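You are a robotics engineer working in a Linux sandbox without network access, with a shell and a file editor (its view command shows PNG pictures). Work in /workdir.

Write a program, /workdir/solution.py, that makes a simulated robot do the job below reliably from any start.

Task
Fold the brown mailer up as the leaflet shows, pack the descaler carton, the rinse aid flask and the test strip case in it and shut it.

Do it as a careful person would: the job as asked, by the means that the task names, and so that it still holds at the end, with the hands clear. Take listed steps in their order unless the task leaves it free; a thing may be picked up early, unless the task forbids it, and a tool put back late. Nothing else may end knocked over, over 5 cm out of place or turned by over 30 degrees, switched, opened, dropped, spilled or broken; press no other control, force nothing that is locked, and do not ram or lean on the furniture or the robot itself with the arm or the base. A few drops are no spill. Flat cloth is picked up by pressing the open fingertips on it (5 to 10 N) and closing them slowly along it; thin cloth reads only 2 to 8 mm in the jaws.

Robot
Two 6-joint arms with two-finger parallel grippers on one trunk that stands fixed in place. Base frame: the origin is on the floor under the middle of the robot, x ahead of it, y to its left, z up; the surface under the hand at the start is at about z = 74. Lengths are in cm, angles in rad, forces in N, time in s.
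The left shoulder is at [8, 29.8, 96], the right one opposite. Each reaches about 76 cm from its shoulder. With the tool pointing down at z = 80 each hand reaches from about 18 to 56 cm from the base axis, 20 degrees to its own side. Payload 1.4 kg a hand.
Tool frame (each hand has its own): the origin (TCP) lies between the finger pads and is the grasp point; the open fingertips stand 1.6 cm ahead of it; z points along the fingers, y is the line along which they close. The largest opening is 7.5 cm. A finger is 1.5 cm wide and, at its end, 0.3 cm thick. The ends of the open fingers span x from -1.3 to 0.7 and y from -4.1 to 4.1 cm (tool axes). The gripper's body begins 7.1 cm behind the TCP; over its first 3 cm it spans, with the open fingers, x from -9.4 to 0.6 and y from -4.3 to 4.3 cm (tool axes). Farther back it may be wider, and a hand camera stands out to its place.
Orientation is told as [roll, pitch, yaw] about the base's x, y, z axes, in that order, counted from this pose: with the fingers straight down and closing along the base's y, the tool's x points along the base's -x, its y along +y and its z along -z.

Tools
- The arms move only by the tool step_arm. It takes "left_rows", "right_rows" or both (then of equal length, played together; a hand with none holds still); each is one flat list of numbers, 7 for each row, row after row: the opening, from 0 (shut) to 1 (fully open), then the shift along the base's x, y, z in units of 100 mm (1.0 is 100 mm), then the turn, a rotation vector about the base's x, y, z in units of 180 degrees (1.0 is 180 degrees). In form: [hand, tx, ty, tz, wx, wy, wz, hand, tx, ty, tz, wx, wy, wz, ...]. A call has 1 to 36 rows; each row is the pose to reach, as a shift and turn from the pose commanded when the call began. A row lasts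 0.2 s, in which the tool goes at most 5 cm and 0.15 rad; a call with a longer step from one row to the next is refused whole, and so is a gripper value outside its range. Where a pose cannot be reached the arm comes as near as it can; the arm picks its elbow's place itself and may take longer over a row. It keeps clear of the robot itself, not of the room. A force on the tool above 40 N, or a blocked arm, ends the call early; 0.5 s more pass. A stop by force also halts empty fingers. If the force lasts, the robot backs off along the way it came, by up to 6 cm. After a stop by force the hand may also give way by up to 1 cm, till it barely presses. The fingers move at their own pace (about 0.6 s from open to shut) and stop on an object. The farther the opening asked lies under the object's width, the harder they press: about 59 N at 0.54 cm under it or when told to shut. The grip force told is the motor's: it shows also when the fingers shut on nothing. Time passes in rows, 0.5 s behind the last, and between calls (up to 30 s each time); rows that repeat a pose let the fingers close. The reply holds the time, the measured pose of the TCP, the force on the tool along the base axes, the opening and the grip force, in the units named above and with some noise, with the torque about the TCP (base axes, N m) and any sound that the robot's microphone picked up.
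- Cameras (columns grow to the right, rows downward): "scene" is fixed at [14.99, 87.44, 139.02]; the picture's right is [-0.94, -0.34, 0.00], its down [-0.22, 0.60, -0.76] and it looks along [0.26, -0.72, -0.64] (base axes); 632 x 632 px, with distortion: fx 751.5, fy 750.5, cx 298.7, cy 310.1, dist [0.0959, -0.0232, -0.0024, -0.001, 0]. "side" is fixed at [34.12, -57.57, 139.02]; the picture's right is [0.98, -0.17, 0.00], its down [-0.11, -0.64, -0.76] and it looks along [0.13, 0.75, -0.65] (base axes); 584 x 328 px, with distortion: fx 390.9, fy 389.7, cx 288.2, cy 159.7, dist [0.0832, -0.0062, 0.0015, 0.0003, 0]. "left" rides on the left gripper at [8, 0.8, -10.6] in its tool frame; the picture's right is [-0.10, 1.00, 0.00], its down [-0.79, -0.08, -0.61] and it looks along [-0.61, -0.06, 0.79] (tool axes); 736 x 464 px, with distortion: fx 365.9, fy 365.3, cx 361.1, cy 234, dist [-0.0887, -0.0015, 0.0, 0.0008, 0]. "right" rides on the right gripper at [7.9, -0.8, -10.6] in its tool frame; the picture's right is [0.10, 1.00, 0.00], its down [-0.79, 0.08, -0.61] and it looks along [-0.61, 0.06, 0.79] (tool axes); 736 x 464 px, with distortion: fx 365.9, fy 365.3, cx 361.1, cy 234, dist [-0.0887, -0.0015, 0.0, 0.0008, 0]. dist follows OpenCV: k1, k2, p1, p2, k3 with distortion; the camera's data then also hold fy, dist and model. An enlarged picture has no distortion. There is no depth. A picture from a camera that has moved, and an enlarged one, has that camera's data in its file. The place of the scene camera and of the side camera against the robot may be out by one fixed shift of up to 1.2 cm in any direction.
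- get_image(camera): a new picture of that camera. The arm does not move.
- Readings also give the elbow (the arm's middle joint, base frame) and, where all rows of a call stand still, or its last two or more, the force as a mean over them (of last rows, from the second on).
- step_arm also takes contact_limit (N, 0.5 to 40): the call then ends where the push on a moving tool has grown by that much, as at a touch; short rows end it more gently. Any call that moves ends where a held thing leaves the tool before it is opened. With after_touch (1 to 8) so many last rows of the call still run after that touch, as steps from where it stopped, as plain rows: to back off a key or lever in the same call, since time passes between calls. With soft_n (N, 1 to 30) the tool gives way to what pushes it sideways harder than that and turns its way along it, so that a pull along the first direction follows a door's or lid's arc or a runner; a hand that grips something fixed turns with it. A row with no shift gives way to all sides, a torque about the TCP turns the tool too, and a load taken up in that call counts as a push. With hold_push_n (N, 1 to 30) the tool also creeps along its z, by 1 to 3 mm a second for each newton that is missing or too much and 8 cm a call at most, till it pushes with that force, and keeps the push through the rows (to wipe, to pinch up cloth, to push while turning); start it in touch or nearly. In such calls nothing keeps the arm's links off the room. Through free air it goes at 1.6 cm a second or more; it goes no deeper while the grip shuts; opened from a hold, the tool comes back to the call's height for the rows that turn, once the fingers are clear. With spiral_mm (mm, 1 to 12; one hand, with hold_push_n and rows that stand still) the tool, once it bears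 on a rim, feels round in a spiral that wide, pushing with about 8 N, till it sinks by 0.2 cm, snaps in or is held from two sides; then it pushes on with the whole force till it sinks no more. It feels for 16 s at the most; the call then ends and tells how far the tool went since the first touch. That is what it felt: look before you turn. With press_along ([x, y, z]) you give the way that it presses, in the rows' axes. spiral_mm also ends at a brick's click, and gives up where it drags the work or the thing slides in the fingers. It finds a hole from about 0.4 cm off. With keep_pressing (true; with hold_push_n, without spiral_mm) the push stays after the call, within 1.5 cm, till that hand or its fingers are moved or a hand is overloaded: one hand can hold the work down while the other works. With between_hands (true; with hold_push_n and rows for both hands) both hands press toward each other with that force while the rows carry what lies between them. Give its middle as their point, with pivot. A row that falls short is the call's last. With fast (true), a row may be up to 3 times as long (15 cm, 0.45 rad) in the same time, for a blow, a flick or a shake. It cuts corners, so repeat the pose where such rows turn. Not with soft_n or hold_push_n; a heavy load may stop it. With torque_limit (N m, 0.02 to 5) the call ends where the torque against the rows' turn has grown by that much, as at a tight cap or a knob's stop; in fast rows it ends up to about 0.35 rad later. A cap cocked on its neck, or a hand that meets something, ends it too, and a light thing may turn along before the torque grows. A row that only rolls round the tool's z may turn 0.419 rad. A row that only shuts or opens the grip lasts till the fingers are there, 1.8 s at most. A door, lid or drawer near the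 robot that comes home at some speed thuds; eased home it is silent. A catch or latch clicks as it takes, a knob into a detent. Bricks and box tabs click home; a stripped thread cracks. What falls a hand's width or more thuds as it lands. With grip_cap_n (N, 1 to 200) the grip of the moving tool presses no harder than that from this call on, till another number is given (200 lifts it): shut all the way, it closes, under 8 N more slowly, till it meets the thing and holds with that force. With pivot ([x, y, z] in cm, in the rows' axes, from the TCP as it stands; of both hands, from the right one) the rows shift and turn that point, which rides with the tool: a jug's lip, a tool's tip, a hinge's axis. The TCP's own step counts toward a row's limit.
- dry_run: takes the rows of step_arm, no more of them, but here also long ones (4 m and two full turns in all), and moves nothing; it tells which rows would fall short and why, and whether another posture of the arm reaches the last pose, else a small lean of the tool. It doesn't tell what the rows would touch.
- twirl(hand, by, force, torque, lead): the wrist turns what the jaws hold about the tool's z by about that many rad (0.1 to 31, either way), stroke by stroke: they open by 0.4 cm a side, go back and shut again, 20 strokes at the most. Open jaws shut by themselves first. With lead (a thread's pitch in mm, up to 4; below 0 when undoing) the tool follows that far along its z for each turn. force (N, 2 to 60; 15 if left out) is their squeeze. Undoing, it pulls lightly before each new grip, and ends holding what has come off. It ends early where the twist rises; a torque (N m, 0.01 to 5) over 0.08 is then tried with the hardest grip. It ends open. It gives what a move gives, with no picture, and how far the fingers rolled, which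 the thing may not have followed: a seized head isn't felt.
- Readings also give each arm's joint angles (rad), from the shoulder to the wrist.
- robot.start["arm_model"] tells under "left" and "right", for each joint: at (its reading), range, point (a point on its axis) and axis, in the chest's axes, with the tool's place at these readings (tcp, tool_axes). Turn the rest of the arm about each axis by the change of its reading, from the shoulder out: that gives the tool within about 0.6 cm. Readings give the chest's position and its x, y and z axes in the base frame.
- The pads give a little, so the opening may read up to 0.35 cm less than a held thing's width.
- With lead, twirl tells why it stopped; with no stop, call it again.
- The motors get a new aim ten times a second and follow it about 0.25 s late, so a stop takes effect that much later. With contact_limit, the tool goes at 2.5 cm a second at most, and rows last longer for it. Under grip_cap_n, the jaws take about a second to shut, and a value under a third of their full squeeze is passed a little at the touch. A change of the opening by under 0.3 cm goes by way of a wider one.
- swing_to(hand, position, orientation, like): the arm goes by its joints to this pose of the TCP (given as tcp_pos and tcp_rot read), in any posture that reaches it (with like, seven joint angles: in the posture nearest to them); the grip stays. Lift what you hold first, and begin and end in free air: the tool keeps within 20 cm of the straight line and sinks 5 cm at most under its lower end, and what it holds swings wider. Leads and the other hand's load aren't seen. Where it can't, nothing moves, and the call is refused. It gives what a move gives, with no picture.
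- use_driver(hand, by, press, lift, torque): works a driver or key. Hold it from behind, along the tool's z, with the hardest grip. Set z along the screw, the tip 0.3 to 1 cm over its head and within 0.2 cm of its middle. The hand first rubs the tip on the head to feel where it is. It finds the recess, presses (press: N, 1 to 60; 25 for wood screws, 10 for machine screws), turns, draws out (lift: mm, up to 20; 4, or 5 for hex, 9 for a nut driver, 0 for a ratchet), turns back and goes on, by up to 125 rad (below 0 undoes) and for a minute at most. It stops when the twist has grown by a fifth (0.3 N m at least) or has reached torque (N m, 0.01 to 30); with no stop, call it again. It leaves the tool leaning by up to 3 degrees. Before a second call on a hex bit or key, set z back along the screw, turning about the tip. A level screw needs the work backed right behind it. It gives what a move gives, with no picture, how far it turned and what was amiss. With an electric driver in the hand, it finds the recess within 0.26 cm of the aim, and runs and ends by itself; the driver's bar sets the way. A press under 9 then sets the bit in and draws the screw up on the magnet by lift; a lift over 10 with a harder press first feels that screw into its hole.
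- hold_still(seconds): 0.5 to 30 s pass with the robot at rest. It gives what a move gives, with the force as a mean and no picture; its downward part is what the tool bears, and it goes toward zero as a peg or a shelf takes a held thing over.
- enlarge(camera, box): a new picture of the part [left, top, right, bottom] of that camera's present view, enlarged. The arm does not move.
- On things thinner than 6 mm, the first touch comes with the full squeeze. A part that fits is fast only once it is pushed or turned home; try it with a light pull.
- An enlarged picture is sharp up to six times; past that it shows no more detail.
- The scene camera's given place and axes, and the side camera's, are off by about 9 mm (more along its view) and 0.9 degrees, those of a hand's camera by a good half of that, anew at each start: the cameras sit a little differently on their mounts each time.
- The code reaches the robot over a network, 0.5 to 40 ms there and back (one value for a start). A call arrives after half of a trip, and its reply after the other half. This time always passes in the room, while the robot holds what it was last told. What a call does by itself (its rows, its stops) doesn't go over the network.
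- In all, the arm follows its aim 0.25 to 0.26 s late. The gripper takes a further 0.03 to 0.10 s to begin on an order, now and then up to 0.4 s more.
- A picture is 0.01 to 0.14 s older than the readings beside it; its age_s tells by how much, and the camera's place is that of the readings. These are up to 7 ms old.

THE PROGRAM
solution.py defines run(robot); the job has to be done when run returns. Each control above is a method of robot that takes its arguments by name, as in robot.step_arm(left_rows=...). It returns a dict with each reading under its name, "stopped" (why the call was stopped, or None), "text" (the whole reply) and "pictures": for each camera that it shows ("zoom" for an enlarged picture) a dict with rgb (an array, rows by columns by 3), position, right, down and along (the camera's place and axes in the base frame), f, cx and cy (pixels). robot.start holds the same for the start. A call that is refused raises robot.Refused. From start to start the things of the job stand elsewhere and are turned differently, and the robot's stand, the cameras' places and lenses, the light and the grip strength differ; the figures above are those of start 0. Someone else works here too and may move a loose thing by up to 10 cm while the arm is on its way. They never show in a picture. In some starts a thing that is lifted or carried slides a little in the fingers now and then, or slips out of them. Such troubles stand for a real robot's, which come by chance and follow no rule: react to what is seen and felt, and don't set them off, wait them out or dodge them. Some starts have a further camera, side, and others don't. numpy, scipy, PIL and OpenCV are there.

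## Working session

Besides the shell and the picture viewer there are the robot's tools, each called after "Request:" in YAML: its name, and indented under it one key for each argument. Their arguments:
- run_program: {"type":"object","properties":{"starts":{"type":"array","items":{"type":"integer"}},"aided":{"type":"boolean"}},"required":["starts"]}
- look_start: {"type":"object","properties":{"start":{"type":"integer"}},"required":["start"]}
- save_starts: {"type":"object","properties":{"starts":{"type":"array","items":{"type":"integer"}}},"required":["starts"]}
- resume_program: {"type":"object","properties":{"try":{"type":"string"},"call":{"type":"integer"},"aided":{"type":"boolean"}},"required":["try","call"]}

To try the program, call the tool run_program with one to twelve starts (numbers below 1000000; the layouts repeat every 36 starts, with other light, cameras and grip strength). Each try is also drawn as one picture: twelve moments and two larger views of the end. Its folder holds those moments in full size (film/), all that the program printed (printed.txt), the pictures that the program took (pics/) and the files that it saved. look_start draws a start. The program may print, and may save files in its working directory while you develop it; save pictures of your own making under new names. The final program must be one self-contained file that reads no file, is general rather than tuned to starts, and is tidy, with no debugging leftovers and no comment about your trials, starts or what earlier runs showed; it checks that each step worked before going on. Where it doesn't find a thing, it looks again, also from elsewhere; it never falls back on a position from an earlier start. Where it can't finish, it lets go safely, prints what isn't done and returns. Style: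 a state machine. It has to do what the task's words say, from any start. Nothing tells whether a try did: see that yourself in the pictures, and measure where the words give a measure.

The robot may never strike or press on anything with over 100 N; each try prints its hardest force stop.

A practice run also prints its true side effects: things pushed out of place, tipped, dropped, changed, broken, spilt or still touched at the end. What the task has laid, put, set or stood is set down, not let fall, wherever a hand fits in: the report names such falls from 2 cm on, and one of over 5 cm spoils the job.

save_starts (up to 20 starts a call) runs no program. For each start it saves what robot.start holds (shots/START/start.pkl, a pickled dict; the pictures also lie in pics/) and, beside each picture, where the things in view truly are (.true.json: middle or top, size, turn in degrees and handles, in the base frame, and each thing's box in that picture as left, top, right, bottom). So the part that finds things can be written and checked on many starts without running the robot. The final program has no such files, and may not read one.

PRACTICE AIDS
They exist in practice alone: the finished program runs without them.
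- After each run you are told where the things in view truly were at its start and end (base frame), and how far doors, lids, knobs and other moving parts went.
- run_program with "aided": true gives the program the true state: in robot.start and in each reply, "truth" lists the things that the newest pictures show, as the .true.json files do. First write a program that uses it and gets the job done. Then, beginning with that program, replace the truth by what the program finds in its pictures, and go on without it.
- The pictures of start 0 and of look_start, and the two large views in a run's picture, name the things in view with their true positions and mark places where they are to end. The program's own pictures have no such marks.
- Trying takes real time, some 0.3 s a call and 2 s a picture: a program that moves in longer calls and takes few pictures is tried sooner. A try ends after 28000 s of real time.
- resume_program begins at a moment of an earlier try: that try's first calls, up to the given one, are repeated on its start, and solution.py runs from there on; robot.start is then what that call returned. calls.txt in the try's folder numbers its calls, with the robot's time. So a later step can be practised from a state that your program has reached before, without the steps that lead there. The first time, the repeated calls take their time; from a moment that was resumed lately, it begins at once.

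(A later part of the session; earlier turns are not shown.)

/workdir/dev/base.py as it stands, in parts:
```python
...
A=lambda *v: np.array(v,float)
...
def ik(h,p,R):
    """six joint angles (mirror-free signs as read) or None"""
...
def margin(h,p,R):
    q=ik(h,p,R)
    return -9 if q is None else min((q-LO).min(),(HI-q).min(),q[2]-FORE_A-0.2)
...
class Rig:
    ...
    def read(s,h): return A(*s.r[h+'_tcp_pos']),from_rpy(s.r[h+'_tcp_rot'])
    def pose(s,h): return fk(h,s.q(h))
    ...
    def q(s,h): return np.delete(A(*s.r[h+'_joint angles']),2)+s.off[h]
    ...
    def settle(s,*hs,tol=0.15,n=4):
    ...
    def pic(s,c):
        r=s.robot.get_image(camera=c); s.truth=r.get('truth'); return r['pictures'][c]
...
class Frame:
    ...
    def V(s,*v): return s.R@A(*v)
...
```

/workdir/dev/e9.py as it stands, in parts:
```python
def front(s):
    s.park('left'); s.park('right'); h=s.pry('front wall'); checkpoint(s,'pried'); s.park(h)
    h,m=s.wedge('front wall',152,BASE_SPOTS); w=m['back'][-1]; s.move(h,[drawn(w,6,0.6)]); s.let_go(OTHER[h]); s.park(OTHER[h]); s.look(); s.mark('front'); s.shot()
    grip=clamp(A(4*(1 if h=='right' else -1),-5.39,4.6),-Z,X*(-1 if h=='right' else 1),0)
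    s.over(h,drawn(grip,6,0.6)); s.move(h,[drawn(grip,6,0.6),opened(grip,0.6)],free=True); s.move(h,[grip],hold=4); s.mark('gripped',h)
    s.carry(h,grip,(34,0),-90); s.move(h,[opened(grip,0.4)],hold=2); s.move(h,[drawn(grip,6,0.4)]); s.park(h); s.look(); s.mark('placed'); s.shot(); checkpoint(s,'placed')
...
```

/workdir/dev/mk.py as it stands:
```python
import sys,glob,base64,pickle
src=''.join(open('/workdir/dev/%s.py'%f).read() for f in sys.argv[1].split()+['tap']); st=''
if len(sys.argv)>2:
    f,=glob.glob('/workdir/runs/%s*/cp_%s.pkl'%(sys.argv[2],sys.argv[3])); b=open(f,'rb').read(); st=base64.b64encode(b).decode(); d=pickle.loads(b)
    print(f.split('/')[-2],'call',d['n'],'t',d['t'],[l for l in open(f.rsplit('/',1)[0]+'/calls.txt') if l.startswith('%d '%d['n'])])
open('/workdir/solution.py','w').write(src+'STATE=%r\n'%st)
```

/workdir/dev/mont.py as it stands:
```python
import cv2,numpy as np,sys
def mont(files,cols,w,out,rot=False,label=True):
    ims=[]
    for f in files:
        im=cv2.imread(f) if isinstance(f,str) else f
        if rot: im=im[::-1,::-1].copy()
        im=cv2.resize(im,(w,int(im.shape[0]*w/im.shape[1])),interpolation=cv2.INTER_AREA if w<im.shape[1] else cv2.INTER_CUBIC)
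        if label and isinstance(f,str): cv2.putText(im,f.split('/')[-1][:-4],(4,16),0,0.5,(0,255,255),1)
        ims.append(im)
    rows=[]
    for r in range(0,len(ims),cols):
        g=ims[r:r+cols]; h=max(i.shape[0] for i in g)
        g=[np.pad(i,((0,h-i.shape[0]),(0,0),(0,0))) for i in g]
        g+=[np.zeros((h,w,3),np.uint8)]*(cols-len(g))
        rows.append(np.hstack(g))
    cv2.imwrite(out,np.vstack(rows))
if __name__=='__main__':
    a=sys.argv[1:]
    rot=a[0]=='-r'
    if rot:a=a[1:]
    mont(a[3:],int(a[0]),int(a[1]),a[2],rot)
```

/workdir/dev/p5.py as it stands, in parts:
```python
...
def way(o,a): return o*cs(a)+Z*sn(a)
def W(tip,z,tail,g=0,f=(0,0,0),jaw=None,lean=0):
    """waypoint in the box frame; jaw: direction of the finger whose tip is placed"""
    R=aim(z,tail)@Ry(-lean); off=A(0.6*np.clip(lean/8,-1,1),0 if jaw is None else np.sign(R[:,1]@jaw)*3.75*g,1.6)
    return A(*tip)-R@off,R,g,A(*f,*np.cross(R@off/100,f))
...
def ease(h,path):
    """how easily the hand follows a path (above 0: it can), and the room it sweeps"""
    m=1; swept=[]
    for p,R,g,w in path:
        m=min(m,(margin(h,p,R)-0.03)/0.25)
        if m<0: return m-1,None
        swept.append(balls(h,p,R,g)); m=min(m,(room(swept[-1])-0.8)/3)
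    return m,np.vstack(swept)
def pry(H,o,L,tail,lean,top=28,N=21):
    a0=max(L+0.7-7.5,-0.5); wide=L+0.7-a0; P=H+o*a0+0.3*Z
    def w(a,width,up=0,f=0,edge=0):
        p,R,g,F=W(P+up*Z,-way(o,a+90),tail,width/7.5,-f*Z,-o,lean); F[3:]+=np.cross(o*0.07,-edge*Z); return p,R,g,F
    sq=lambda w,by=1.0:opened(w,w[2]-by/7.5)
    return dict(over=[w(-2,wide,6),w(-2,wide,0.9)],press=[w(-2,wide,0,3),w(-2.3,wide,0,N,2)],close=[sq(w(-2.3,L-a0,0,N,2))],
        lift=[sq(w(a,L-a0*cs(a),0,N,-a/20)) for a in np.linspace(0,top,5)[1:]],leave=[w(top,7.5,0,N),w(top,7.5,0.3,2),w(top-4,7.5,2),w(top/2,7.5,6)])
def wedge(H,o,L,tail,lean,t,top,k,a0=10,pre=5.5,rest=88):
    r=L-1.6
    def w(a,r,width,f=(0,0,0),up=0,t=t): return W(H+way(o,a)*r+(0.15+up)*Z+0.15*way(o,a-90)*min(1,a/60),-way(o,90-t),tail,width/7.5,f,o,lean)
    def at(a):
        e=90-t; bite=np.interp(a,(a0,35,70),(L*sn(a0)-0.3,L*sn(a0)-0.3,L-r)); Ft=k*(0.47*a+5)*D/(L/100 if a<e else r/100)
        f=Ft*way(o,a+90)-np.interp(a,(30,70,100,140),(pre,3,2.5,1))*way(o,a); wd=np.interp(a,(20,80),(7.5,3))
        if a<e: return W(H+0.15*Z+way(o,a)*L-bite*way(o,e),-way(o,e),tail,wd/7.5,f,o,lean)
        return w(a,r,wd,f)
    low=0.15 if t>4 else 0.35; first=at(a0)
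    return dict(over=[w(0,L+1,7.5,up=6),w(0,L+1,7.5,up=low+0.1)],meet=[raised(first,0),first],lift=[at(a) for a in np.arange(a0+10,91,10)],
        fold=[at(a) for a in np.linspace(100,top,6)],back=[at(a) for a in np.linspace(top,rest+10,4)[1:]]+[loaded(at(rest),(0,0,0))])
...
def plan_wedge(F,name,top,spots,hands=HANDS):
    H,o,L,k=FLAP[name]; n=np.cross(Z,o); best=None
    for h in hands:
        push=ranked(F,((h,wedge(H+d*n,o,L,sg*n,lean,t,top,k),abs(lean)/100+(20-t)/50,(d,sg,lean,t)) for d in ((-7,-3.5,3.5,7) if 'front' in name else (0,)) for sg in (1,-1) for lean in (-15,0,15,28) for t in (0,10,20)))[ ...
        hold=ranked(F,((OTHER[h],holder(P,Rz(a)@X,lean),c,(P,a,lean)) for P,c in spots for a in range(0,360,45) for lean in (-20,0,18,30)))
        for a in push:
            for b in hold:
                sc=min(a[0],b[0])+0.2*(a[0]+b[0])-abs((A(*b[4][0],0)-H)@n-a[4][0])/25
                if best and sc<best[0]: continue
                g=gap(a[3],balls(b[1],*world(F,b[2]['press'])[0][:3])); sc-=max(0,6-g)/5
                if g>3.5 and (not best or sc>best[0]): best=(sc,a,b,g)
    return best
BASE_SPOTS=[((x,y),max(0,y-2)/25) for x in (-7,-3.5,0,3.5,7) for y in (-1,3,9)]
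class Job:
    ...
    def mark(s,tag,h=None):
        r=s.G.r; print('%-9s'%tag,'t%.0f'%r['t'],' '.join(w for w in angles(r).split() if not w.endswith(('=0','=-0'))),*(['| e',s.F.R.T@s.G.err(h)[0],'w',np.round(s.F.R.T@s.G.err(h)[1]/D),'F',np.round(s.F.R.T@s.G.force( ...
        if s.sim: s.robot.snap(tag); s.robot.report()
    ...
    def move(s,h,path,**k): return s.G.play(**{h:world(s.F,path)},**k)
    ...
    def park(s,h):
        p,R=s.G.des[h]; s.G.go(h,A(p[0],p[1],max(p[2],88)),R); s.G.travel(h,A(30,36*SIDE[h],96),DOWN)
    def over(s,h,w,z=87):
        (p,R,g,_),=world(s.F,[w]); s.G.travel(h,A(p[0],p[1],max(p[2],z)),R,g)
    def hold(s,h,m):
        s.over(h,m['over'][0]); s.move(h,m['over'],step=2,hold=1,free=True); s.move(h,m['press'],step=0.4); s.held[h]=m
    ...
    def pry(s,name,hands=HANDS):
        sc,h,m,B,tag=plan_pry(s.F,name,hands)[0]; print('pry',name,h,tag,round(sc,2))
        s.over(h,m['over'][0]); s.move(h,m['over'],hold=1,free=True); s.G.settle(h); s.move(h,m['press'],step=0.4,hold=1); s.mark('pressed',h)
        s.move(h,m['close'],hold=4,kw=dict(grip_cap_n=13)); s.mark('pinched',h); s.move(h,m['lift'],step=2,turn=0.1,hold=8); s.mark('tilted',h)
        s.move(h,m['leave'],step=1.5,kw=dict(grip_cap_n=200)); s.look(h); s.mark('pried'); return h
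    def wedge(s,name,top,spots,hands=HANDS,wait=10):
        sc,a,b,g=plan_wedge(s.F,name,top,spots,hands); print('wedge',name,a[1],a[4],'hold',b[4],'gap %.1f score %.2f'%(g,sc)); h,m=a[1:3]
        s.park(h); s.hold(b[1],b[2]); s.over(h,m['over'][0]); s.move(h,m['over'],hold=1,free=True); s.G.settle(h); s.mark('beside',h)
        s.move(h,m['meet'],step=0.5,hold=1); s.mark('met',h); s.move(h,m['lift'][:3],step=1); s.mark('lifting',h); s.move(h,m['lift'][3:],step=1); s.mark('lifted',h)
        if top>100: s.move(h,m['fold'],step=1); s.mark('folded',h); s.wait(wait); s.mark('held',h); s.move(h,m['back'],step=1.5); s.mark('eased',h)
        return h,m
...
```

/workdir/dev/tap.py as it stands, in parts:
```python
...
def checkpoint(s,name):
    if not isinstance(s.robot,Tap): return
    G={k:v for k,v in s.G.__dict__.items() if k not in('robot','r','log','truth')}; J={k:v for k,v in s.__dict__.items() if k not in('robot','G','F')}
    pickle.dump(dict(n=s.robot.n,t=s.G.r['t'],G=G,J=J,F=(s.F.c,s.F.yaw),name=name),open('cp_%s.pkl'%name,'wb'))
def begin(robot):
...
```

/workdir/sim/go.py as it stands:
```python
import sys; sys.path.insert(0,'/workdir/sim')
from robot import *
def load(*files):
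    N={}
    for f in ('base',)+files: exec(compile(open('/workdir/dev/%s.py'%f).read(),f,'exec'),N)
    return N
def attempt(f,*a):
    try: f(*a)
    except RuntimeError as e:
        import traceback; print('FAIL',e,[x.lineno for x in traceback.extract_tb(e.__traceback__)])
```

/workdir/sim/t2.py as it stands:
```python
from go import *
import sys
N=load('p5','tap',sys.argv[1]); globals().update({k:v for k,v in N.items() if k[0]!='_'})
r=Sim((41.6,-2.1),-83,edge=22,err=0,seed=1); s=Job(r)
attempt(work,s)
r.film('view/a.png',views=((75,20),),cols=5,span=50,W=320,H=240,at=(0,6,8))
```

```bash
cd /workdir; python3 - <<'E'
s=open('dev/p5.py').read()
s=s.replace('''def wedge(H,o,L,tail,lean,t,top,k,a0=10,pre=5.5,rest=88):
    r=L-1.6
''','''def wedge(H,o,L,tail,lean,t,top,k,a0=10,pre=5.5,rest=88):
    r=L-1.6; shut=t>22; full=0 if shut else 7.5; H=H+0.3*o*shut
''').replace("wd=np.interp(a,(20,80),(7.5,3))","wd=np.interp(a,(20,80),(full,0.4*full))").replace("w(0,L+1,7.5,up=6),w(0,L+1,7.5,up=low+0.1)","w(0,L+1,full,up=6),w(0,L+1,full,up=low+0.1)")
s=s.replace("if a<e: return W(H+0.15*Z+way(o,a)*L-bite*way(o,e),","if a<e: return W(H+0.15*Z+way(o,a)*L-bite*way(o,e-12*shut),")
s=s.replace("abs(lean)/100+(20-t)/50,","abs(lean)/100+max(0,20-t+12*(t>22))/50,").replace("for t in (0,10,20)))[:14]","for t in (0,10,20,25,32)))[:20]")
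open('dev/p5.py','w').write(s)
E
time sim/run sim/t2.py e9
```

```text
pry front wall left (-7, 1, 12, 30) 0.8
pressed   t12 [41.6, -2.1, 74.2] y-83 t0 | e [0.34 0.36 0.03] w [ 0. -1.  0.] F [ 3.  2. 25.] g 7.5 0.2
pinched   t14 [41.4, -2.1, 74.2] y-83 t0 | e [0.31 0.61 0.01] w [ 0. -1.  0.] F [-6. -8. 27.] g 6.03 13.0
tilted    t18 [41.4, -2.1, 74.2] y-83 t0 BW=-1 | e [0.33 0.55 0.09] w [ 2. -1. -0.] F [ -7. -10.  22.] g 5.79 0
pried     t20 [41.5, -2.1, 74.2] y-83 t0 FW=7
wedge front wall left (-3.5, 1, 28, 20) hold ((7, 9), 0, -20) gap 6.7 score 0.59
beside    t42 [41.5, -2.1, 74.2] y-83 t0 FW=7 | e [-0.   -0.03 -0.02] w [-0. -0. -0.] F [1. 2. 8.] g 7.5 0
met       t44 [41.6, -2.0, 74.2] y-83 t0 FW=7 | e [0.06 0.08 0.06] w [ 0. -0.  0.] F [ -9. -12.   5.] g 7.51 1.8
lifting   t45 [41.8, -1.9, 74.2] y-84 t0 FW=34 | e [0.24 0.21 0.22] w [ 1. -1.  0.] F [-1. -6. -6.] g 6.01 1.9
lifted    t47 [42.4, -1.8, 74.2] y-85 t0 FW=79 | e [ 0.01 -0.02  0.04] w [-0. -0. -0.] F [ -8. -13.   5.] g 3.01 1.9
folded    t48 [42.4, -1.8, 74.2] y-85 t0 FW=137 LFE=-12 RFE=-12 | e [-0.14 -0.05 -0.9 ] w [-0.  0. -0.] F [-10. -14.  17.] g 3.0 0.3
held      t58 [42.6, -1.7, 74.2] y-85 t0 FW=134 LFE=-8 RFE=-8 | e [-0.57  0.79 -0.2 ] w [2. 1. 2.] F [ -7. -11.  14.] g 3.01 1.6
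eased     t60 [42.7, -1.6, 74.2] y-86 t0 FW=78 LFE=-2 RFE=-2 | e [ 0.09 -0.25 -0.08] w [-1. -0. -0.] F [ 8.  8. -3.] g 3.0 0
front     t70 [42.7, -1.6, 74.2] y-86 t0 FW=78 LFE=-2 RFE=-2
gripped   t75 [43.0, -1.5, 74.2] y-86 t0 FW=89 LFE=-2 RFE=-2 | e [ 0.05 -0.25  0.09] w [-1. -0. -0.] F [1. 1. 4.] g 0.26 35.6
carried   t78 [34.0, 0.0, 74.3] y-90 t2 BW=2 FW=88 LFE=-2 RFE=-2 | e [ 0.08  0.05 -0.03] w [ 0. -0. -0.] F [ 6.  4. -3.] g 0.27 37.8
placed    t86 [34.4, 0.0, 74.2] y-90 t0 FW=78 LFE=-2 RFE=-2
pry right lid wing right (0, 1, 22, 30) 0.53
pressed   t93 [34.4, 0.0, 74.2] y-90 t0 FW=78 LFE=-2 RFE=-2 | e [-0.16  0.38  0.01] w [1. 0. 0.] F [-2.  6. 25.] g 7.2 0
pinched   t94 [34.4, -0.0, 74.2] y-90 t0 FW=78 LFE=-2 RFE=-2 | e [-0.26  0.36  0.03] w [ 1.  0. -0.] F [  6. -12.  25.] g 5.92 13.0
  !! 96.4 force stop
tilted    t96 [34.4, -0.0, 74.2] y-90 t0 FW=78 LFE=-2 RFE=-2 RLW=32 | e [0. 0. 0.] w [0. 0. 0.] F [-4.  5.  1.] g 5.44 1.8
pried     t100 [34.4, -0.0, 74.2] y-90 t0 FW=78 LFE=-2 RFE=-2 RLW=16
wedge right lid wing right (0, 1, 0, 32) hold ((-6, 17.5), 0, 30) gap 6.1 score 1.37
beside    t117 [34.4, -0.0, 74.2] y-90 t0 FW=78 LFE=-2 RFE=-2 RLW=16 | e [0.08 0.05 0.09] w [ 0. -0. -0.] F [1. 6. 4.] g 0.08 0
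met       t119 [34.4, -0.0, 74.2] y-90 t0 FW=78 LFE=-2 RFE=-2 RLW=17 | e [0.16 0.17 0.29] w [ 1. -1. -0.] F [ 6.  3. -2.] g 0.07 0
lifting   t121 [34.4, -0.0, 74.2] y-90 t0 FW=78 LFE=-2 RFE=-2 RLW=53 | e [0.97 0.14 0.2 ] w [ 0. -2. -1.] F [ 3. -6. -4.] g 0.08 0
lifted    t123 [34.4, -0.0, 74.2] y-90 t0 FW=78 LFE=-2 RFE=-2 RLW=86 | e [-0.19  0.12  0.4 ] w [ 0.  0. -0.] F [  8. -31.   2.] g 0.08 0
folded    t125 [34.4, 0.0, 74.2] y-90 t0 FW=78 LFE=-2 RFE=-2 RLW=158 | e [-0.15  0.06 -0.37] w [0. 0. 0.] F [  9. -33.   9.] g 0.07 0
held      t131 [34.4, 0.3, 74.2] y-90 t0 FW=78 LFE=-2 RFE=-2 RLW=165 | e [ 0.26 -0.08 -0.2 ] w [ 0. -0.  0.] F [  7. -29.   8.] g 0.07 0
eased     t134 [34.4, 0.3, 74.2] y-90 t0 FW=78 LFE=-2 RFE=-2 RLW=92 | e [0.04 0.05 0.04] w [ 0. -1.  0.] F [-4. 28. -1.] g 0.08 0
  !! 145.1 force stop
wing      t145 [34.4, 0.3, 74.2] y-90 t0 FW=78 LFE=-2 RFE=-2 RLW=92
  !! 152.5 force stop
gripped   t158 [34.4, 0.3, 74.2] y-90 t0 FW=78 LFE=-2 RFE=-2 RLW=90 | e [ 0.04  0.02 -0.03] w [-0. -0. -0.] F [ 6. -9.  3.] g 0.28 39.3
   hits: right_mid1/right_lid_wing t157-158 4.3N; right_mid-1/right_lid_wing t157-158 5.1N
crank 15  t159 [34.4, 0.3, 74.1] y-90 t0 BW=17 FW=78 LFE=-2 L=-17 RFE=-2 RLW=90 | e [ 0.06  0.1  -0.22] w [ 0. -0. -0.] F [ 2. -1. -7.] g 0.28 39.8
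   hits: right_mid1/right_lid_wing t159-159 4.5N; right_mid-1/right_lid_wing t159-159 5.1N
crank 30  t160 [34.4, 0.3, 74.2] y-90 t0 BW=31 FW=78 LFE=-2 L=-30 RFE=-2 RLW=90 | e [ 0.1   0.12 -0.25] w [ 0. -0. -0.] F [-6. 14. -4.] g 0.28 39.9
   hits: right_mid1/right_lid_wing t159-160 4.8N; right_mid-1/right_lid_wing t159-160 5.3N
crank 50  t161 [34.4, 0.3, 74.2] y-90 t0 BW=50 FW=78 LFE=-2 L=-47 RFE=-2 RLW=90 | e [ 0.08  0.17 -0.26] w [ 0. -0. -1.] F [-5. 15. -4.] g 0.28 39.4
   hits: right_mid1/right_lid_wing t160-161 5.2N; right_mid-1/right_lid_wing t160-161 5.2N
crank 70  t162 [34.4, 0.3, 74.2] y-90 t0 BW=68 FW=78 LFE=-2 L=-62 RFE=-2 RLW=90 | e [-0.01  0.23 -0.34] w [ 0. -0. -0.] F [-6. 17. -0.] g 0.27 39.6
   hits: right_mid1/right_lid_wing t161-162 10.3N; right_mid-1/right_lid_wing t161-162 9.8N
crank 90  t163 [34.3, 0.3, 74.2] y-90 t0 BW=80 FW=78 LFE=-2 L=-71 RFE=-2 RLW=90 | e [-0.01 -0.2  -0.56] w [-1.  0. -0.] F [-7. 18.  5.] g 0.27 37.6
   hits: right_mid1/right_lid_wing t163-163 11.9N; right_mid-1/right_lid_wing t163-163 13.8N
real	0m26.342s
user	0m26.234s
sys	0m0.044s
```

View /workdir/view/a.png

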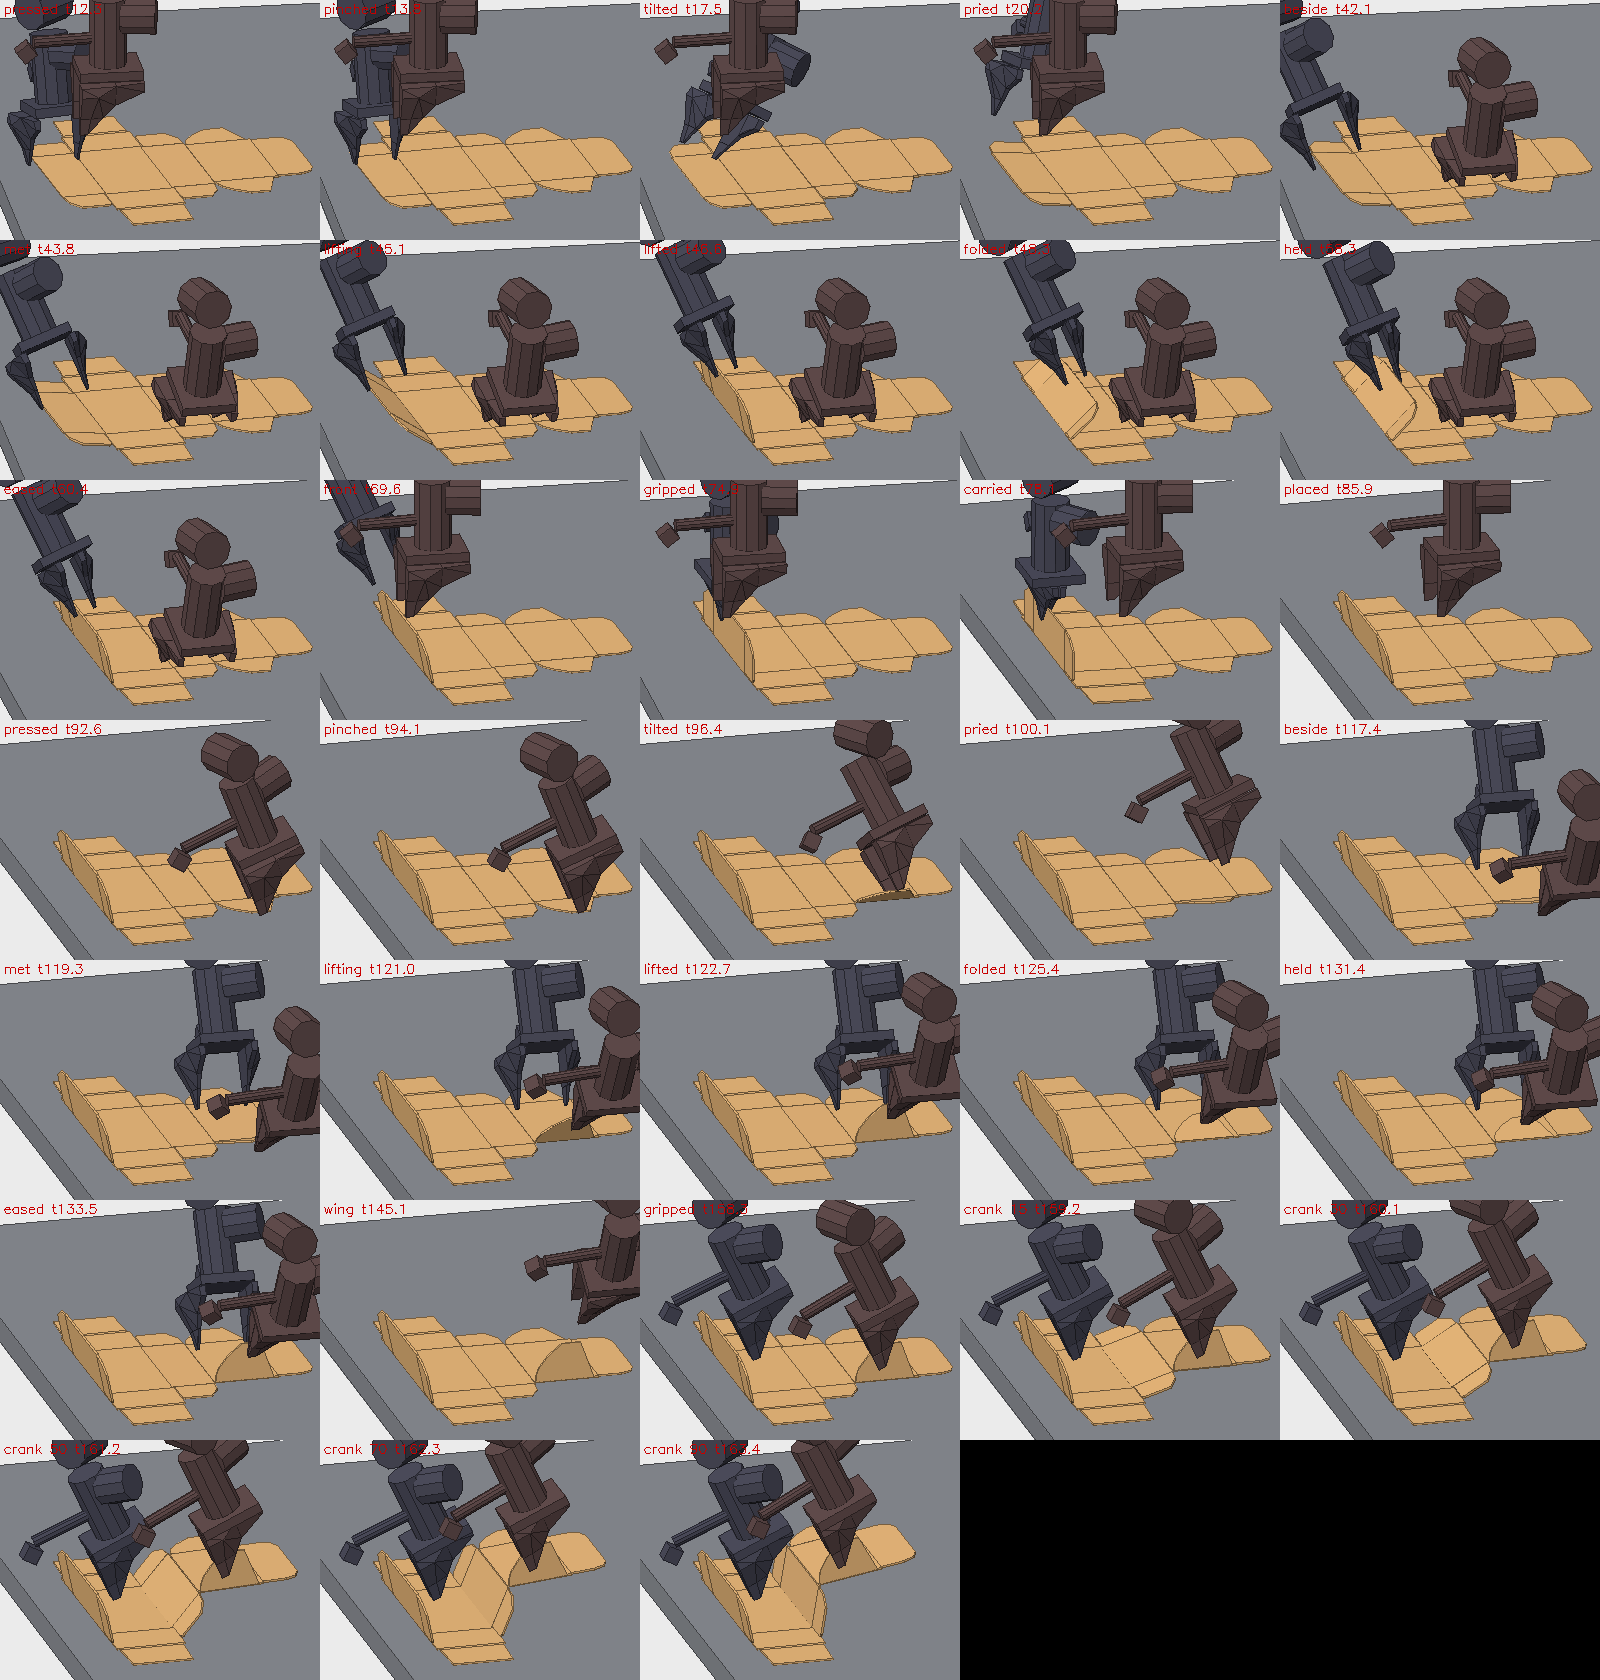

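```bash
cd /workdir; sim/run dev/mk.py "base p5 e9"
```

```text
(no output)
```

Request:
run_program:
  starts: [20]
  aided: true

```text
start 20: the program crashed; ended at 98 s after 45 calls; force stops 0; side effects: none; picture: runs/020_start20/film.png
truly, at the start (base frame, cm): brown mailer middle [41.6, -2.1, 74.1], turned -83.0 degrees; descaler carton middle [42.7, -38.3, 74.9], turned -108.0 degrees; brown mailer inside top [42.0, -2.0, 74.3], turned -83.0 degrees; rinse aid flask middle [62.6, 20.5, 75.0], turned 138.0 degrees; test strip case middle [63.7, -33.5, 74.8], turned 97.0 degrees; brown mailer right front ear middle [34.5, -15.0, 74.1], turned to -0.0 degrees (shut 90.0, open 0.0); brown mailer front wall middle [32.9, -3.2, 74.1], turned to -0.0 degrees (shut 90.0, open 0.0); brown mailer right outer wall middle [43.3, -15.3, 74.1], turned to -0.0 degrees (shut 90.0, open 0.0); brown mailer right wall top middle [43.7, -19.0, 74.1], turned to 0.0 degrees (shut 90.0, open 0.0); brown mailer right inner wall middle [44.2, -22.7, 74.1], turned to 0.0 degrees (shut 90.0, open 0.0); brown mailer right back ear middle [51.7, -12.8, 74.1], turned to 0.0 degrees (shut 90.0, open 0.0); brown mailer left inner wall middle [39.1, 18.6, 74.1], turned to 0.0 degrees (shut 90.0, open 0.0); cream pot middle [63.3, 61.0, 77.1], turned 90.0 degrees; brown mailer left front ear middle [31.5, 8.6, 74.1], turned to -0.0 degrees (shut 90.0, open 0.0); brown mailer back wall middle [50.4, -1.0, 74.1], turned to -0.0 degrees (shut 90.0, open 0.0); brown mailer left wall top middle [39.5, 14.9, 74.1], turned to 0.0 degrees (shut 90.0, open 0.0)
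truly, at the end (base frame, cm): brown mailer middle [42.7, -1.1, 74.2], turned -87.0 degrees; descaler carton middle [42.7, -38.3, 74.9], turned -108.0 degrees; brown mailer inside top [43.1, -1.1, 74.3], turned -87.0 degrees; rinse aid flask middle [62.6, 20.5, 75.0], turned 138.0 degrees; test strip case middle [63.7, -33.5, 74.8], turned 97.0 degrees; brown mailer right inner wall middle [43.7, -21.9, 74.2], turned to -0.0 degrees (shut 90.0, open 0.0); brown mailer left inner wall middle [41.8, 19.7, 74.2], turned to -0.0 degrees (shut 90.0, open 0.0); brown mailer right front ear middle [35.2, -13.4, 76.1], turned to -0.0 degrees (shut 90.0, open 0.0); brown mailer right wall top middle [43.5, -18.2, 74.2], turned to -0.0 degrees (shut 90.0, open 0.0); brown mailer left wall top middle [41.9, 16.0, 74.2], turned to -0.1 degrees (shut 90.0, open 0.0); brown mailer left front ear middle [34.1, 10.4, 76.1], turned to 0.0 degrees (shut 90.0, open 0.0); brown mailer right outer wall middle [43.3, -14.4, 74.2], turned to 0.4 degrees (shut 90.0, open 0.0); brown mailer left outer wall middle [42.1, 12.2, 74.2], turned to 0.3 degrees (shut 90.0, open 0.0); brown mailer right back ear middle [52.0, -12.6, 74.2], turned to 0.4 degrees (shut 90.0, open 0.0); brown mailer left back ear middle [50.9, 11.2, 74.2], turned to 0.1 degrees (shut 90.0, open 0.0); brown mailer front wall middle [34.6, -1.5, 76.2], turned to 36.8 degrees (shut 90.0, open 0.0)
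truly, parts that move: brown mailer right front ear turns from 90 (shut) to 0 (open) degrees: -0 at the start, -0 to -0 on the way, -0 at the end; brown mailer front wall turns from 90 (shut) to 0 (open) degrees: -0 at the start, -0 to 73.3 on the way, 36.8 at the end; brown mailer right outer wall turns from 90 (shut) to 0 (open) degrees: -0 at the start, -0 to 1.6 on the way, 0.4 at the end; brown mailer right wall top turns from 90 (shut) to 0 (open) degrees: 0 at the start, 0 to 0 on the way, -0 at the end; brown mailer right inner wall turns from 90 (shut) to 0 (open) degrees: 0 at the start, 0 to 0 on the way, -0 at the end; brown mailer right back ear turns from 90 (shut) to 0 (open) degrees: 0 at the start, 0 to 0.4 on the way, 0.4 at the end; brown mailer left inner wall turns from 90 (shut) to 0 (open) degrees: 0 at the start, 0 to 0 on the way, -0 at the end; brown mailer left front ear turns from 90 (shut) to 0 (open) degrees: -0 at the start, -0 to 0.1 on the way, 0 at the end
pry front wall left (-7, 1, 12, 30) 0.8
pressed   t15 [41.6, -2.1, 74.2] y-83.0 t0 | e [0.3  0.44 0.06] w [ 1. -1.  0.] F [ 1. -0. 23.] g 7.5 0.2
pinched   t16 [41.6, -2.1, 74.2] y-83.0 t0 | e [0.24 0.26 0.07] w [ 0. -1.  0.] F [-2. -3. 24.] g 6.59 14.2
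tilted    t20 [41.6, -2.1, 74.1] y-83.0 t0 FW=32 | e [ 0.25 -0.07  0.03] w [-1. -1.  1.] F [-2. -2. 23.] g 6.54 12.1
pried     t22 [41.6, -2.1, 74.2] y-83.0 t0 FW=9
wedge front wall left (-3.5, 1, 28, 20) hold ((7, 9), 0, -20) gap 6.7 score 0.59
beside    t50 [41.6, -2.1, 74.2] y-83.0 t0 FW=9 | e [ 0.08 -0.09  0.01] w [-0. -0. -0.] F [ 1. -0.  1.] g 7.46 0.0
met       t52 [41.6, -2.1, 74.2] y-83.0 t0 FW=10 | e [-0.05 -0.37 -0.1 ] w [-1. -0. -0.] F [-3. -6.  1.] g 7.48 2.0
lifting   t54 [41.9, -1.9, 74.5] y-84.0 t4 BW=4 FW=23 ROW=1 | e [ 0.33 -0.08  0.46] w [-0. -1. -0.] F [-0. -5. -2.] g 6.01 2.2
lifted    t55 [42.8, -1.3, 74.2] y-87.0 t0 FW=45 | e [1.33 2.2  1.74] w [ 4. -3.  1.] F [ -3. -10.   3.] g 3.13 3.5
folded    t57 [42.8, -1.2, 74.2] y-87.0 t1 FW=73 | e [1.84 2.64 2.57] w [ 6. -5.  1.] F [-2. -8.  4.] g 3.06 1.8
held      t67 [42.8, -1.2, 74.2] y-87.0 t1 FW=73 | e [1.78 2.61 2.57] w [ 6. -4.  1.] F [-2. -8.  7.] g 3.07 2.6
eased     t70 [43.0, -1.2, 74.7] y-87.0 t6 BW=6 FW=59 LOW=1 ROW=2 | e [ 0.78 -0.02  0.47] w [ 0. -2. -0.] F [ 2.  1. -2.] g 3.03 0.3
front     t79 [42.9, -1.1, 74.2] y-87.0 t0 FW=40
gripped   t84 [42.9, -1.1, 74.2] y-87.0 t0 FW=40 | e [-0.45 -0.19  0.38] w [-1.  1.  0.] F [2. 0. 1.] g 0.01 32.0
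carried   t90 [42.7, -1.1, 74.2] y-87.0 t0 FW=37 | e [-0.03  0.04  0.04] w [0. 0. 0.] F [-1. -1.  0.] g 0.01 31.5
placed    t98 [42.7, -1.1, 74.2] y-87.0 t0 FW=37
Traceback (most recent call last):
  File "solution.py", line 333, in run
    def run(robot): work(begin(robot))
                    ~~~~^^^^^^^^^^^^^^
  File "solution.py", line 332, in work
    front(s); wing(s,1); checkpoint(s,'wing1'); back(s)
              ~~~~^^^^^
  File "solution.py", line 316, in wing
    h=HAND[k]; s.pry(h+' lid wing',(h,))
               ~~~~~^^^^^^^^^^^^^^^^^^^^
  File "solution.py", line 295, in pry
    sc,h,m,B,tag=plan_pry(s.F,name,hands)[0]; print('pry',name,h,tag,round(sc,2))
                 ~~~~~~~~~~~~~~~~~~~~~~~~^^^
IndexError: list index out of range
```

```bash
cd /workdir; ls runs/020_start20/film runs/020_start20/pics; sim/run dev/mont.py 3 600 view/a.png runs/020_start20/film/0[4-9]*
```

```text
runs/020_start20/film:
00_0s.png
01_9s.png
02_20s.png
03_28s.png
04_34s.png
05_48s.png
06_54s.png
07_74s.png
08_81s.png
09_86s.png
10_98s.png
11_98s.png

runs/020_start20/pics:
000_left.json
000_left.png
000_right.json
000_right.png
000_scene.json
000_scene.png
000_side.json
000_side.png
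042_zoom.json
042_zoom.png
059_zoom.json
059_zoom.png
```

View /workdir/view/a.png

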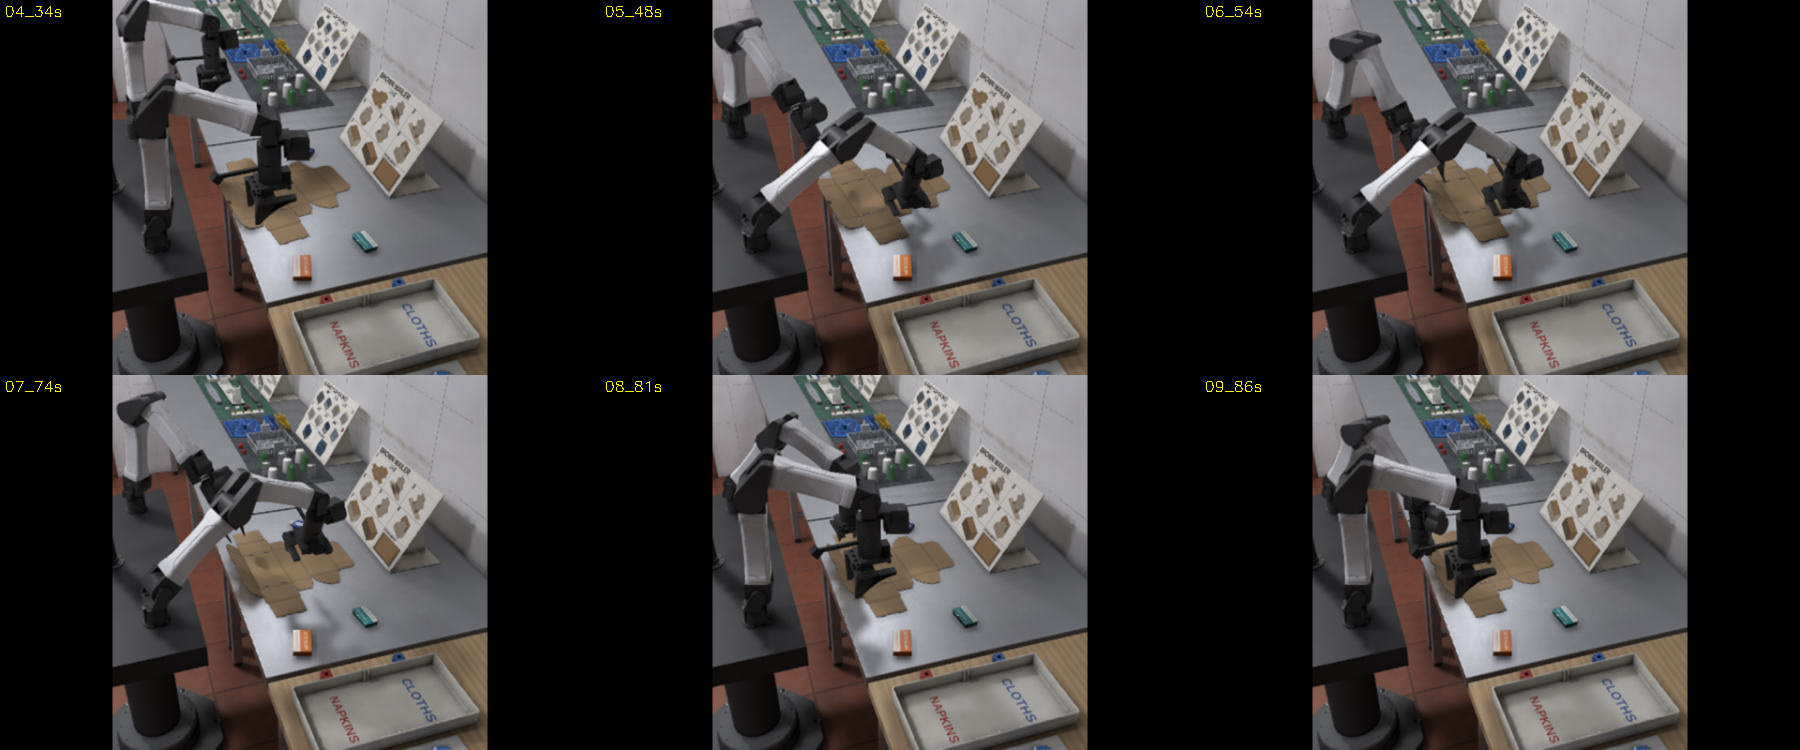

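```bash
cd /workdir; cat > dev/e10.py <<'E'
def tip(s,h,o):
    p,R=s.G.pose(h); g=s.G.r[h+'_gripper_width']/2; k=np.sign(R[:,1]@s.F.V(*o)); return s.F.R.T@(p+R@A(0.6,k*g,1.6)-s.F.c)
def work(s):
    s.park('left')
    sc,a,b,g=plan_wedge(s.F,'front wall',152,[((x,y),0) for x in (3.5,7) for y in (-1,1)]); print('wedge',a[1],a[4],'hold',b[4],'gap %.1f score %.2f'%(g,sc)); h,m=a[1:3]
    s.hold(b[1],b[2]); s.over(h,m['over'][0]); s.move(h,m['over'],hold=1,free=True); s.G.settle(h); s.mark('beside',h); checkpoint(s,'beside'); s.G.pic(h)
    for i,w in enumerate(m['meet'][1:]+m['lift']+m['fold']):
        s.move(h,[w],step=0.7,hold=1); s.mark('step',h); print('     tip',tip(s,h,-Y),'ff',w[3][:3])
        if i in (0,2,4,6,8,11,14): s.G.pic(h)
def run(robot): work(begin(robot))
E
sim/run dev/mk.py "base p5 e10" 020 pried
```

```text
020_start20 call 11 t 22.5 ['11 22.5 s step_arm\n']
```

Request:
resume_program:
  try: "020_start20"
  call: 11
  aided: true

```text
start 20: the program ran to its end; ended at 63 s after 32 calls; force stops 0; side effects: kit box is still touched; kit box front is still touched; kit box right side is still touched; picture: runs/021_start20/film.png
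truly, at the start (base frame, cm): brown mailer middle [41.6, -2.1, 74.1], turned -83.0 degrees; descaler carton middle [42.7, -38.3, 74.9], turned -108.0 degrees; brown mailer inside top [42.0, -2.0, 74.3], turned -83.0 degrees; rinse aid flask middle [62.6, 20.5, 75.0], turned 138.0 degrees; test strip case middle [63.7, -33.5, 74.8], turned 97.0 degrees; brown mailer right front ear middle [34.5, -15.0, 74.1], turned to -0.0 degrees (shut 90.0, open 0.0); brown mailer front wall middle [32.9, -3.2, 74.1], turned to -0.0 degrees (shut 90.0, open 0.0); brown mailer right outer wall middle [43.3, -15.3, 74.1], turned to -0.0 degrees (shut 90.0, open 0.0); brown mailer right wall top middle [43.7, -19.0, 74.1], turned to 0.0 degrees (shut 90.0, open 0.0); brown mailer right inner wall middle [44.2, -22.7, 74.1], turned to 0.0 degrees (shut 90.0, open 0.0); brown mailer right back ear middle [51.7, -12.8, 74.1], turned to 0.0 degrees (shut 90.0, open 0.0); brown mailer left inner wall middle [39.1, 18.6, 74.1], turned to 0.0 degrees (shut 90.0, open 0.0); cream pot middle [63.3, 61.0, 77.1], turned 90.0 degrees; brown mailer left front ear middle [31.5, 8.6, 74.1], turned to -0.0 degrees (shut 90.0, open 0.0); brown mailer back wall middle [50.4, -1.0, 74.1], turned to -0.0 degrees (shut 90.0, open 0.0); brown mailer left wall top middle [39.5, 14.9, 74.1], turned to 0.0 degrees (shut 90.0, open 0.0)
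truly, at the end (base frame, cm): brown mailer middle [41.9, -2.0, 74.1], turned -85.0 degrees; descaler carton middle [42.7, -38.3, 74.9], turned -108.0 degrees; brown mailer inside top [42.3, -1.9, 74.3], turned -85.0 degrees; rinse aid flask middle [62.6, 20.5, 75.0], turned 138.0 degrees; test strip case middle [63.7, -33.5, 74.8], turned 97.0 degrees; brown mailer left front ear middle [37.7, 9.5, 76.7], turned to -16.3 degrees (shut 90.0, open 0.0); brown mailer right front ear middle [39.9, -14.0, 76.7], turned to -16.3 degrees (shut 90.0, open 0.0); brown mailer right outer wall middle [43.2, -15.2, 74.1], turned to 0.0 degrees (shut 90.0, open 0.0); brown mailer left outer wall middle [40.7, 11.3, 74.1], turned to 0.0 degrees (shut 90.0, open 0.0); brown mailer front wall middle [39.3, -2.2, 76.2], turned to 143.0 degrees (shut 90.0, open 0.0); brown mailer right back ear middle [51.7, -13.0, 74.2], turned to 0.0 degrees (shut 90.0, open 0.0); brown mailer right wall top middle [43.6, -19.0, 74.1], turned to 0.0 degrees (shut 90.0, open 0.0); brown mailer back wall middle [50.8, -1.1, 74.1], turned to 0.0 degrees (shut 90.0, open 0.0); brown mailer left wall top middle [40.3, 15.0, 74.2], turned to -0.0 degrees (shut 90.0, open 0.0); brown mailer left back ear middle [49.5, 10.7, 74.2], turned to 0.0 degrees (shut 90.0, open 0.0); brown mailer right inner wall middle [43.9, -22.7, 74.2], turned to -0.0 degrees (shut 90.0, open 0.0)
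truly, parts that move: brown mailer right front ear turns from 90 (shut) to 0 (open) degrees: -0 at the start, -16.3 to -0 on the way, -16.3 at the end; brown mailer front wall turns from 90 (shut) to 0 (open) degrees: -0 at the start, -0 to 143 on the way, 143 at the end; brown mailer right outer wall turns from 90 (shut) to 0 (open) degrees: -0 at the start, -0 to 0.1 on the way, 0 at the end; brown mailer right wall top turns from 90 (shut) to 0 (open) degrees: 0 at the start, 0 to 0 on the way, 0 at the end; brown mailer right inner wall turns from 90 (shut) to 0 (open) degrees: 0 at the start, 0 to 0 on the way, -0 at the end; brown mailer right back ear turns from 90 (shut) to 0 (open) degrees: 0 at the start, 0 to 0 on the way, 0 at the end; brown mailer left inner wall turns from 90 (shut) to 0 (open) degrees: 0 at the start, 0 to 0 on the way, -0 at the end; brown mailer left front ear turns from 90 (shut) to 0 (open) degrees: -0 at the start, -16.3 to 0.1 on the way, -16.3 at the end
83.0 t0 FW=11 | e [-0.02 -0.47 -0.16] w [-1. -0. -1.] F [-3. -8.  1.] g 7.49 2.5
     tip [ -6.96 -11.35   0.61] ff [ 0.    5.55 -0.19]
step      t48 [41.7, -2.1, 74.1] y-83.0 t0 FW=20 | e [ 0.04 -0.45 -0.01] w [-1. -0. -1.] F [-0. -6. -1.] g 7.49 2.1
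     tip [ -7.01 -11.08   1.64] ff [ 0.    5.56 -0.8 ]
step      t50 [41.7, -2.1, 74.1] y-83.0 t0 FW=28 | e [ 0.14 -0.51  0.23] w [-1. -0. -0.] F [-0. -3. -4.] g 6.76 2.2
     tip [ -7.14 -10.52   2.49] ff [ 0.    5.53 -1.43]
step      t51 [41.8, -2.0, 74.1] y-84.0 t0 FW=36 | e [ 0.26 -0.44  0.33] w [-1. -1. -0.] F [ 2. -3. -5.] g 6.07 1.5
     tip [-7.27 -9.9   3.27] ff [ 0.    4.96 -1.67]
step      t52 [41.8, -2.0, 74.1] y-84.0 t0 FW=42 | e [ 0.3  -0.12  0.5 ] w [-0. -0. -0.] F [ 2. -4. -4.] g 5.35 1.7
     tip [-7.31 -9.33  3.78] ff [ 0.    4.48 -1.79]
step      t53 [41.9, -2.0, 74.1] y-84.0 t0 FW=47 | e [0.36 0.56 0.72] w [ 1. -1.  0.] F [-0. -5. -3.] g 4.56 2.0
     tip [-7.41 -8.98  4.1 ] ff [ 0.    4.11 -1.81]
step      t54 [41.9, -2.0, 74.1] y-84.0 t0 FW=54 | e [0.37 0.72 0.54] w [ 2. -1.  0.] F [-1. -7.  1.] g 3.8 1.7
     tip [-7.41 -8.16  4.57] ff [ 0.    4.74 -1.47]
step      t55 [41.9, -2.0, 74.1] y-84.0 t0 FW=66 | e [0.41 0.33 0.48] w [ 1. -1.  0.] F [-2. -6.  2.] g 3.08 1.7
     tip [-7.45 -6.86  4.87] ff [ 0.    4.86 -2.02]
step      t56 [41.9, -2.0, 74.1] y-84.0 t0 FW=73 | e [0.44 0.44 0.61] w [ 1. -1. -0.] F [-2. -7.  1.] g 3.08 2.3
     tip [-7.49 -6.05  4.84] ff [ 0.    4.93 -2.67]
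step      t57 [41.9, -2.0, 74.1] y-84.0 t0 FW=80 | e [0.51 0.68 0.74] w [ 1. -1.  0.] F [-1. -7.  1.] g 3.07 1.4
     tip [-7.56 -5.38  4.67] ff [ 0.   4.9 -3.4]
step      t58 [41.9, -2.0, 74.1] y-85.0 t0 FW=94 | e [0.49 0.55 0.63] w [ 1. -1.  0.] F [-1. -7.  2.] g 3.03 1.8
     tip [-7.54 -4.28  4.56] ff [ 0.    4.82 -4.04]
step      t59 [41.9, -2.0, 74.1] y-85.0 t0 FW=112 | e [0.51 0.27 0.53] w [ 0. -1. -0.] F [-1. -6.  3.] g 3.02 0.9
     tip [-7.55 -3.08  4.25] ff [ 0.    4.65 -4.77]
step      t60 [41.9, -2.0, 74.1] y-85.0 t0 FW=128 | e [ 0.45 -0.    0.5 ] w [-0. -1. -1.] F [-2. -5.  5.] g 3.02 0.9
     tip [-7.47 -2.01  3.74] ff [ 0.    4.35 -5.58]
step      t62 [41.9, -2.0, 74.1] y-85.0 t0 FW=138 LFE=-5 RFE=-5 | e [0.47 0.2  0.39] w [ 0. -1. -0.] F [-2. -8.  8.] g 3.01 1.1
     tip [-7.51 -1.54  3.18] ff [ 0.    3.85 -6.46]
step      t63 [41.9, -2.0, 74.1] y-85.0 t0 FW=143 LFE=-16 RFE=-16 | e [ 0.47  0.49 -0.04] w [ 1. -1. -0.] F [-4. -8. 14.] g 3.01 1.0
     tip [-7.5  -1.31  2.83] ff [ 0.    2.86 -7.5 ]
```

```bash
cd /workdir
python3 - <<'E'
s=open('dev/p5.py').read()
s=s.replace("r=L-1.6; shut","r=L-1.2; k=1.2*k; shut").replace("f=22):\n    z=-way","f=25):\n    z=-way")
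s=s.replace("BASE_SPOTS=[((x,y),max(0,y-2)/25) for x in (-7,-3.5,0,3.5,7) for y in (-1,3,9)]","BASE_SPOTS=[((x,y),0) for x in (-7,-3.5,0,3.5,7) for y in (-1,1)]")
s=s.replace("m=min(m,(margin(h,p,R)-0.03)/0.25)","q=ik(h,p,R); m=min(m,(margin(h,p,R)-0.03)/0.25,-1 if q is None else (q[2]-FORE_A-0.4)/0.5)")
open('dev/p5.py','w').write(s)
s=open('dev/e9.py').read()
s=s.replace("""    s.park('left'); s.park('right'); h=s.pry('front wall'); checkpoint(s,'pried'); s.park(h)
""","").replace("152,BASE_SPOTS","150,[((x,y),0) for x in (3.5,7) for y in (-1,1)]").replace("def front(s):\n","def front(s):\n    s.park('left')\n")
open('dev/e9.py','w').write(s)
E
sim/run dev/mk.py "base p5 e9" 020 pried
```

```text
020_start20 call 11 t 22.5 ['11 22.5 s step_arm\n']
```

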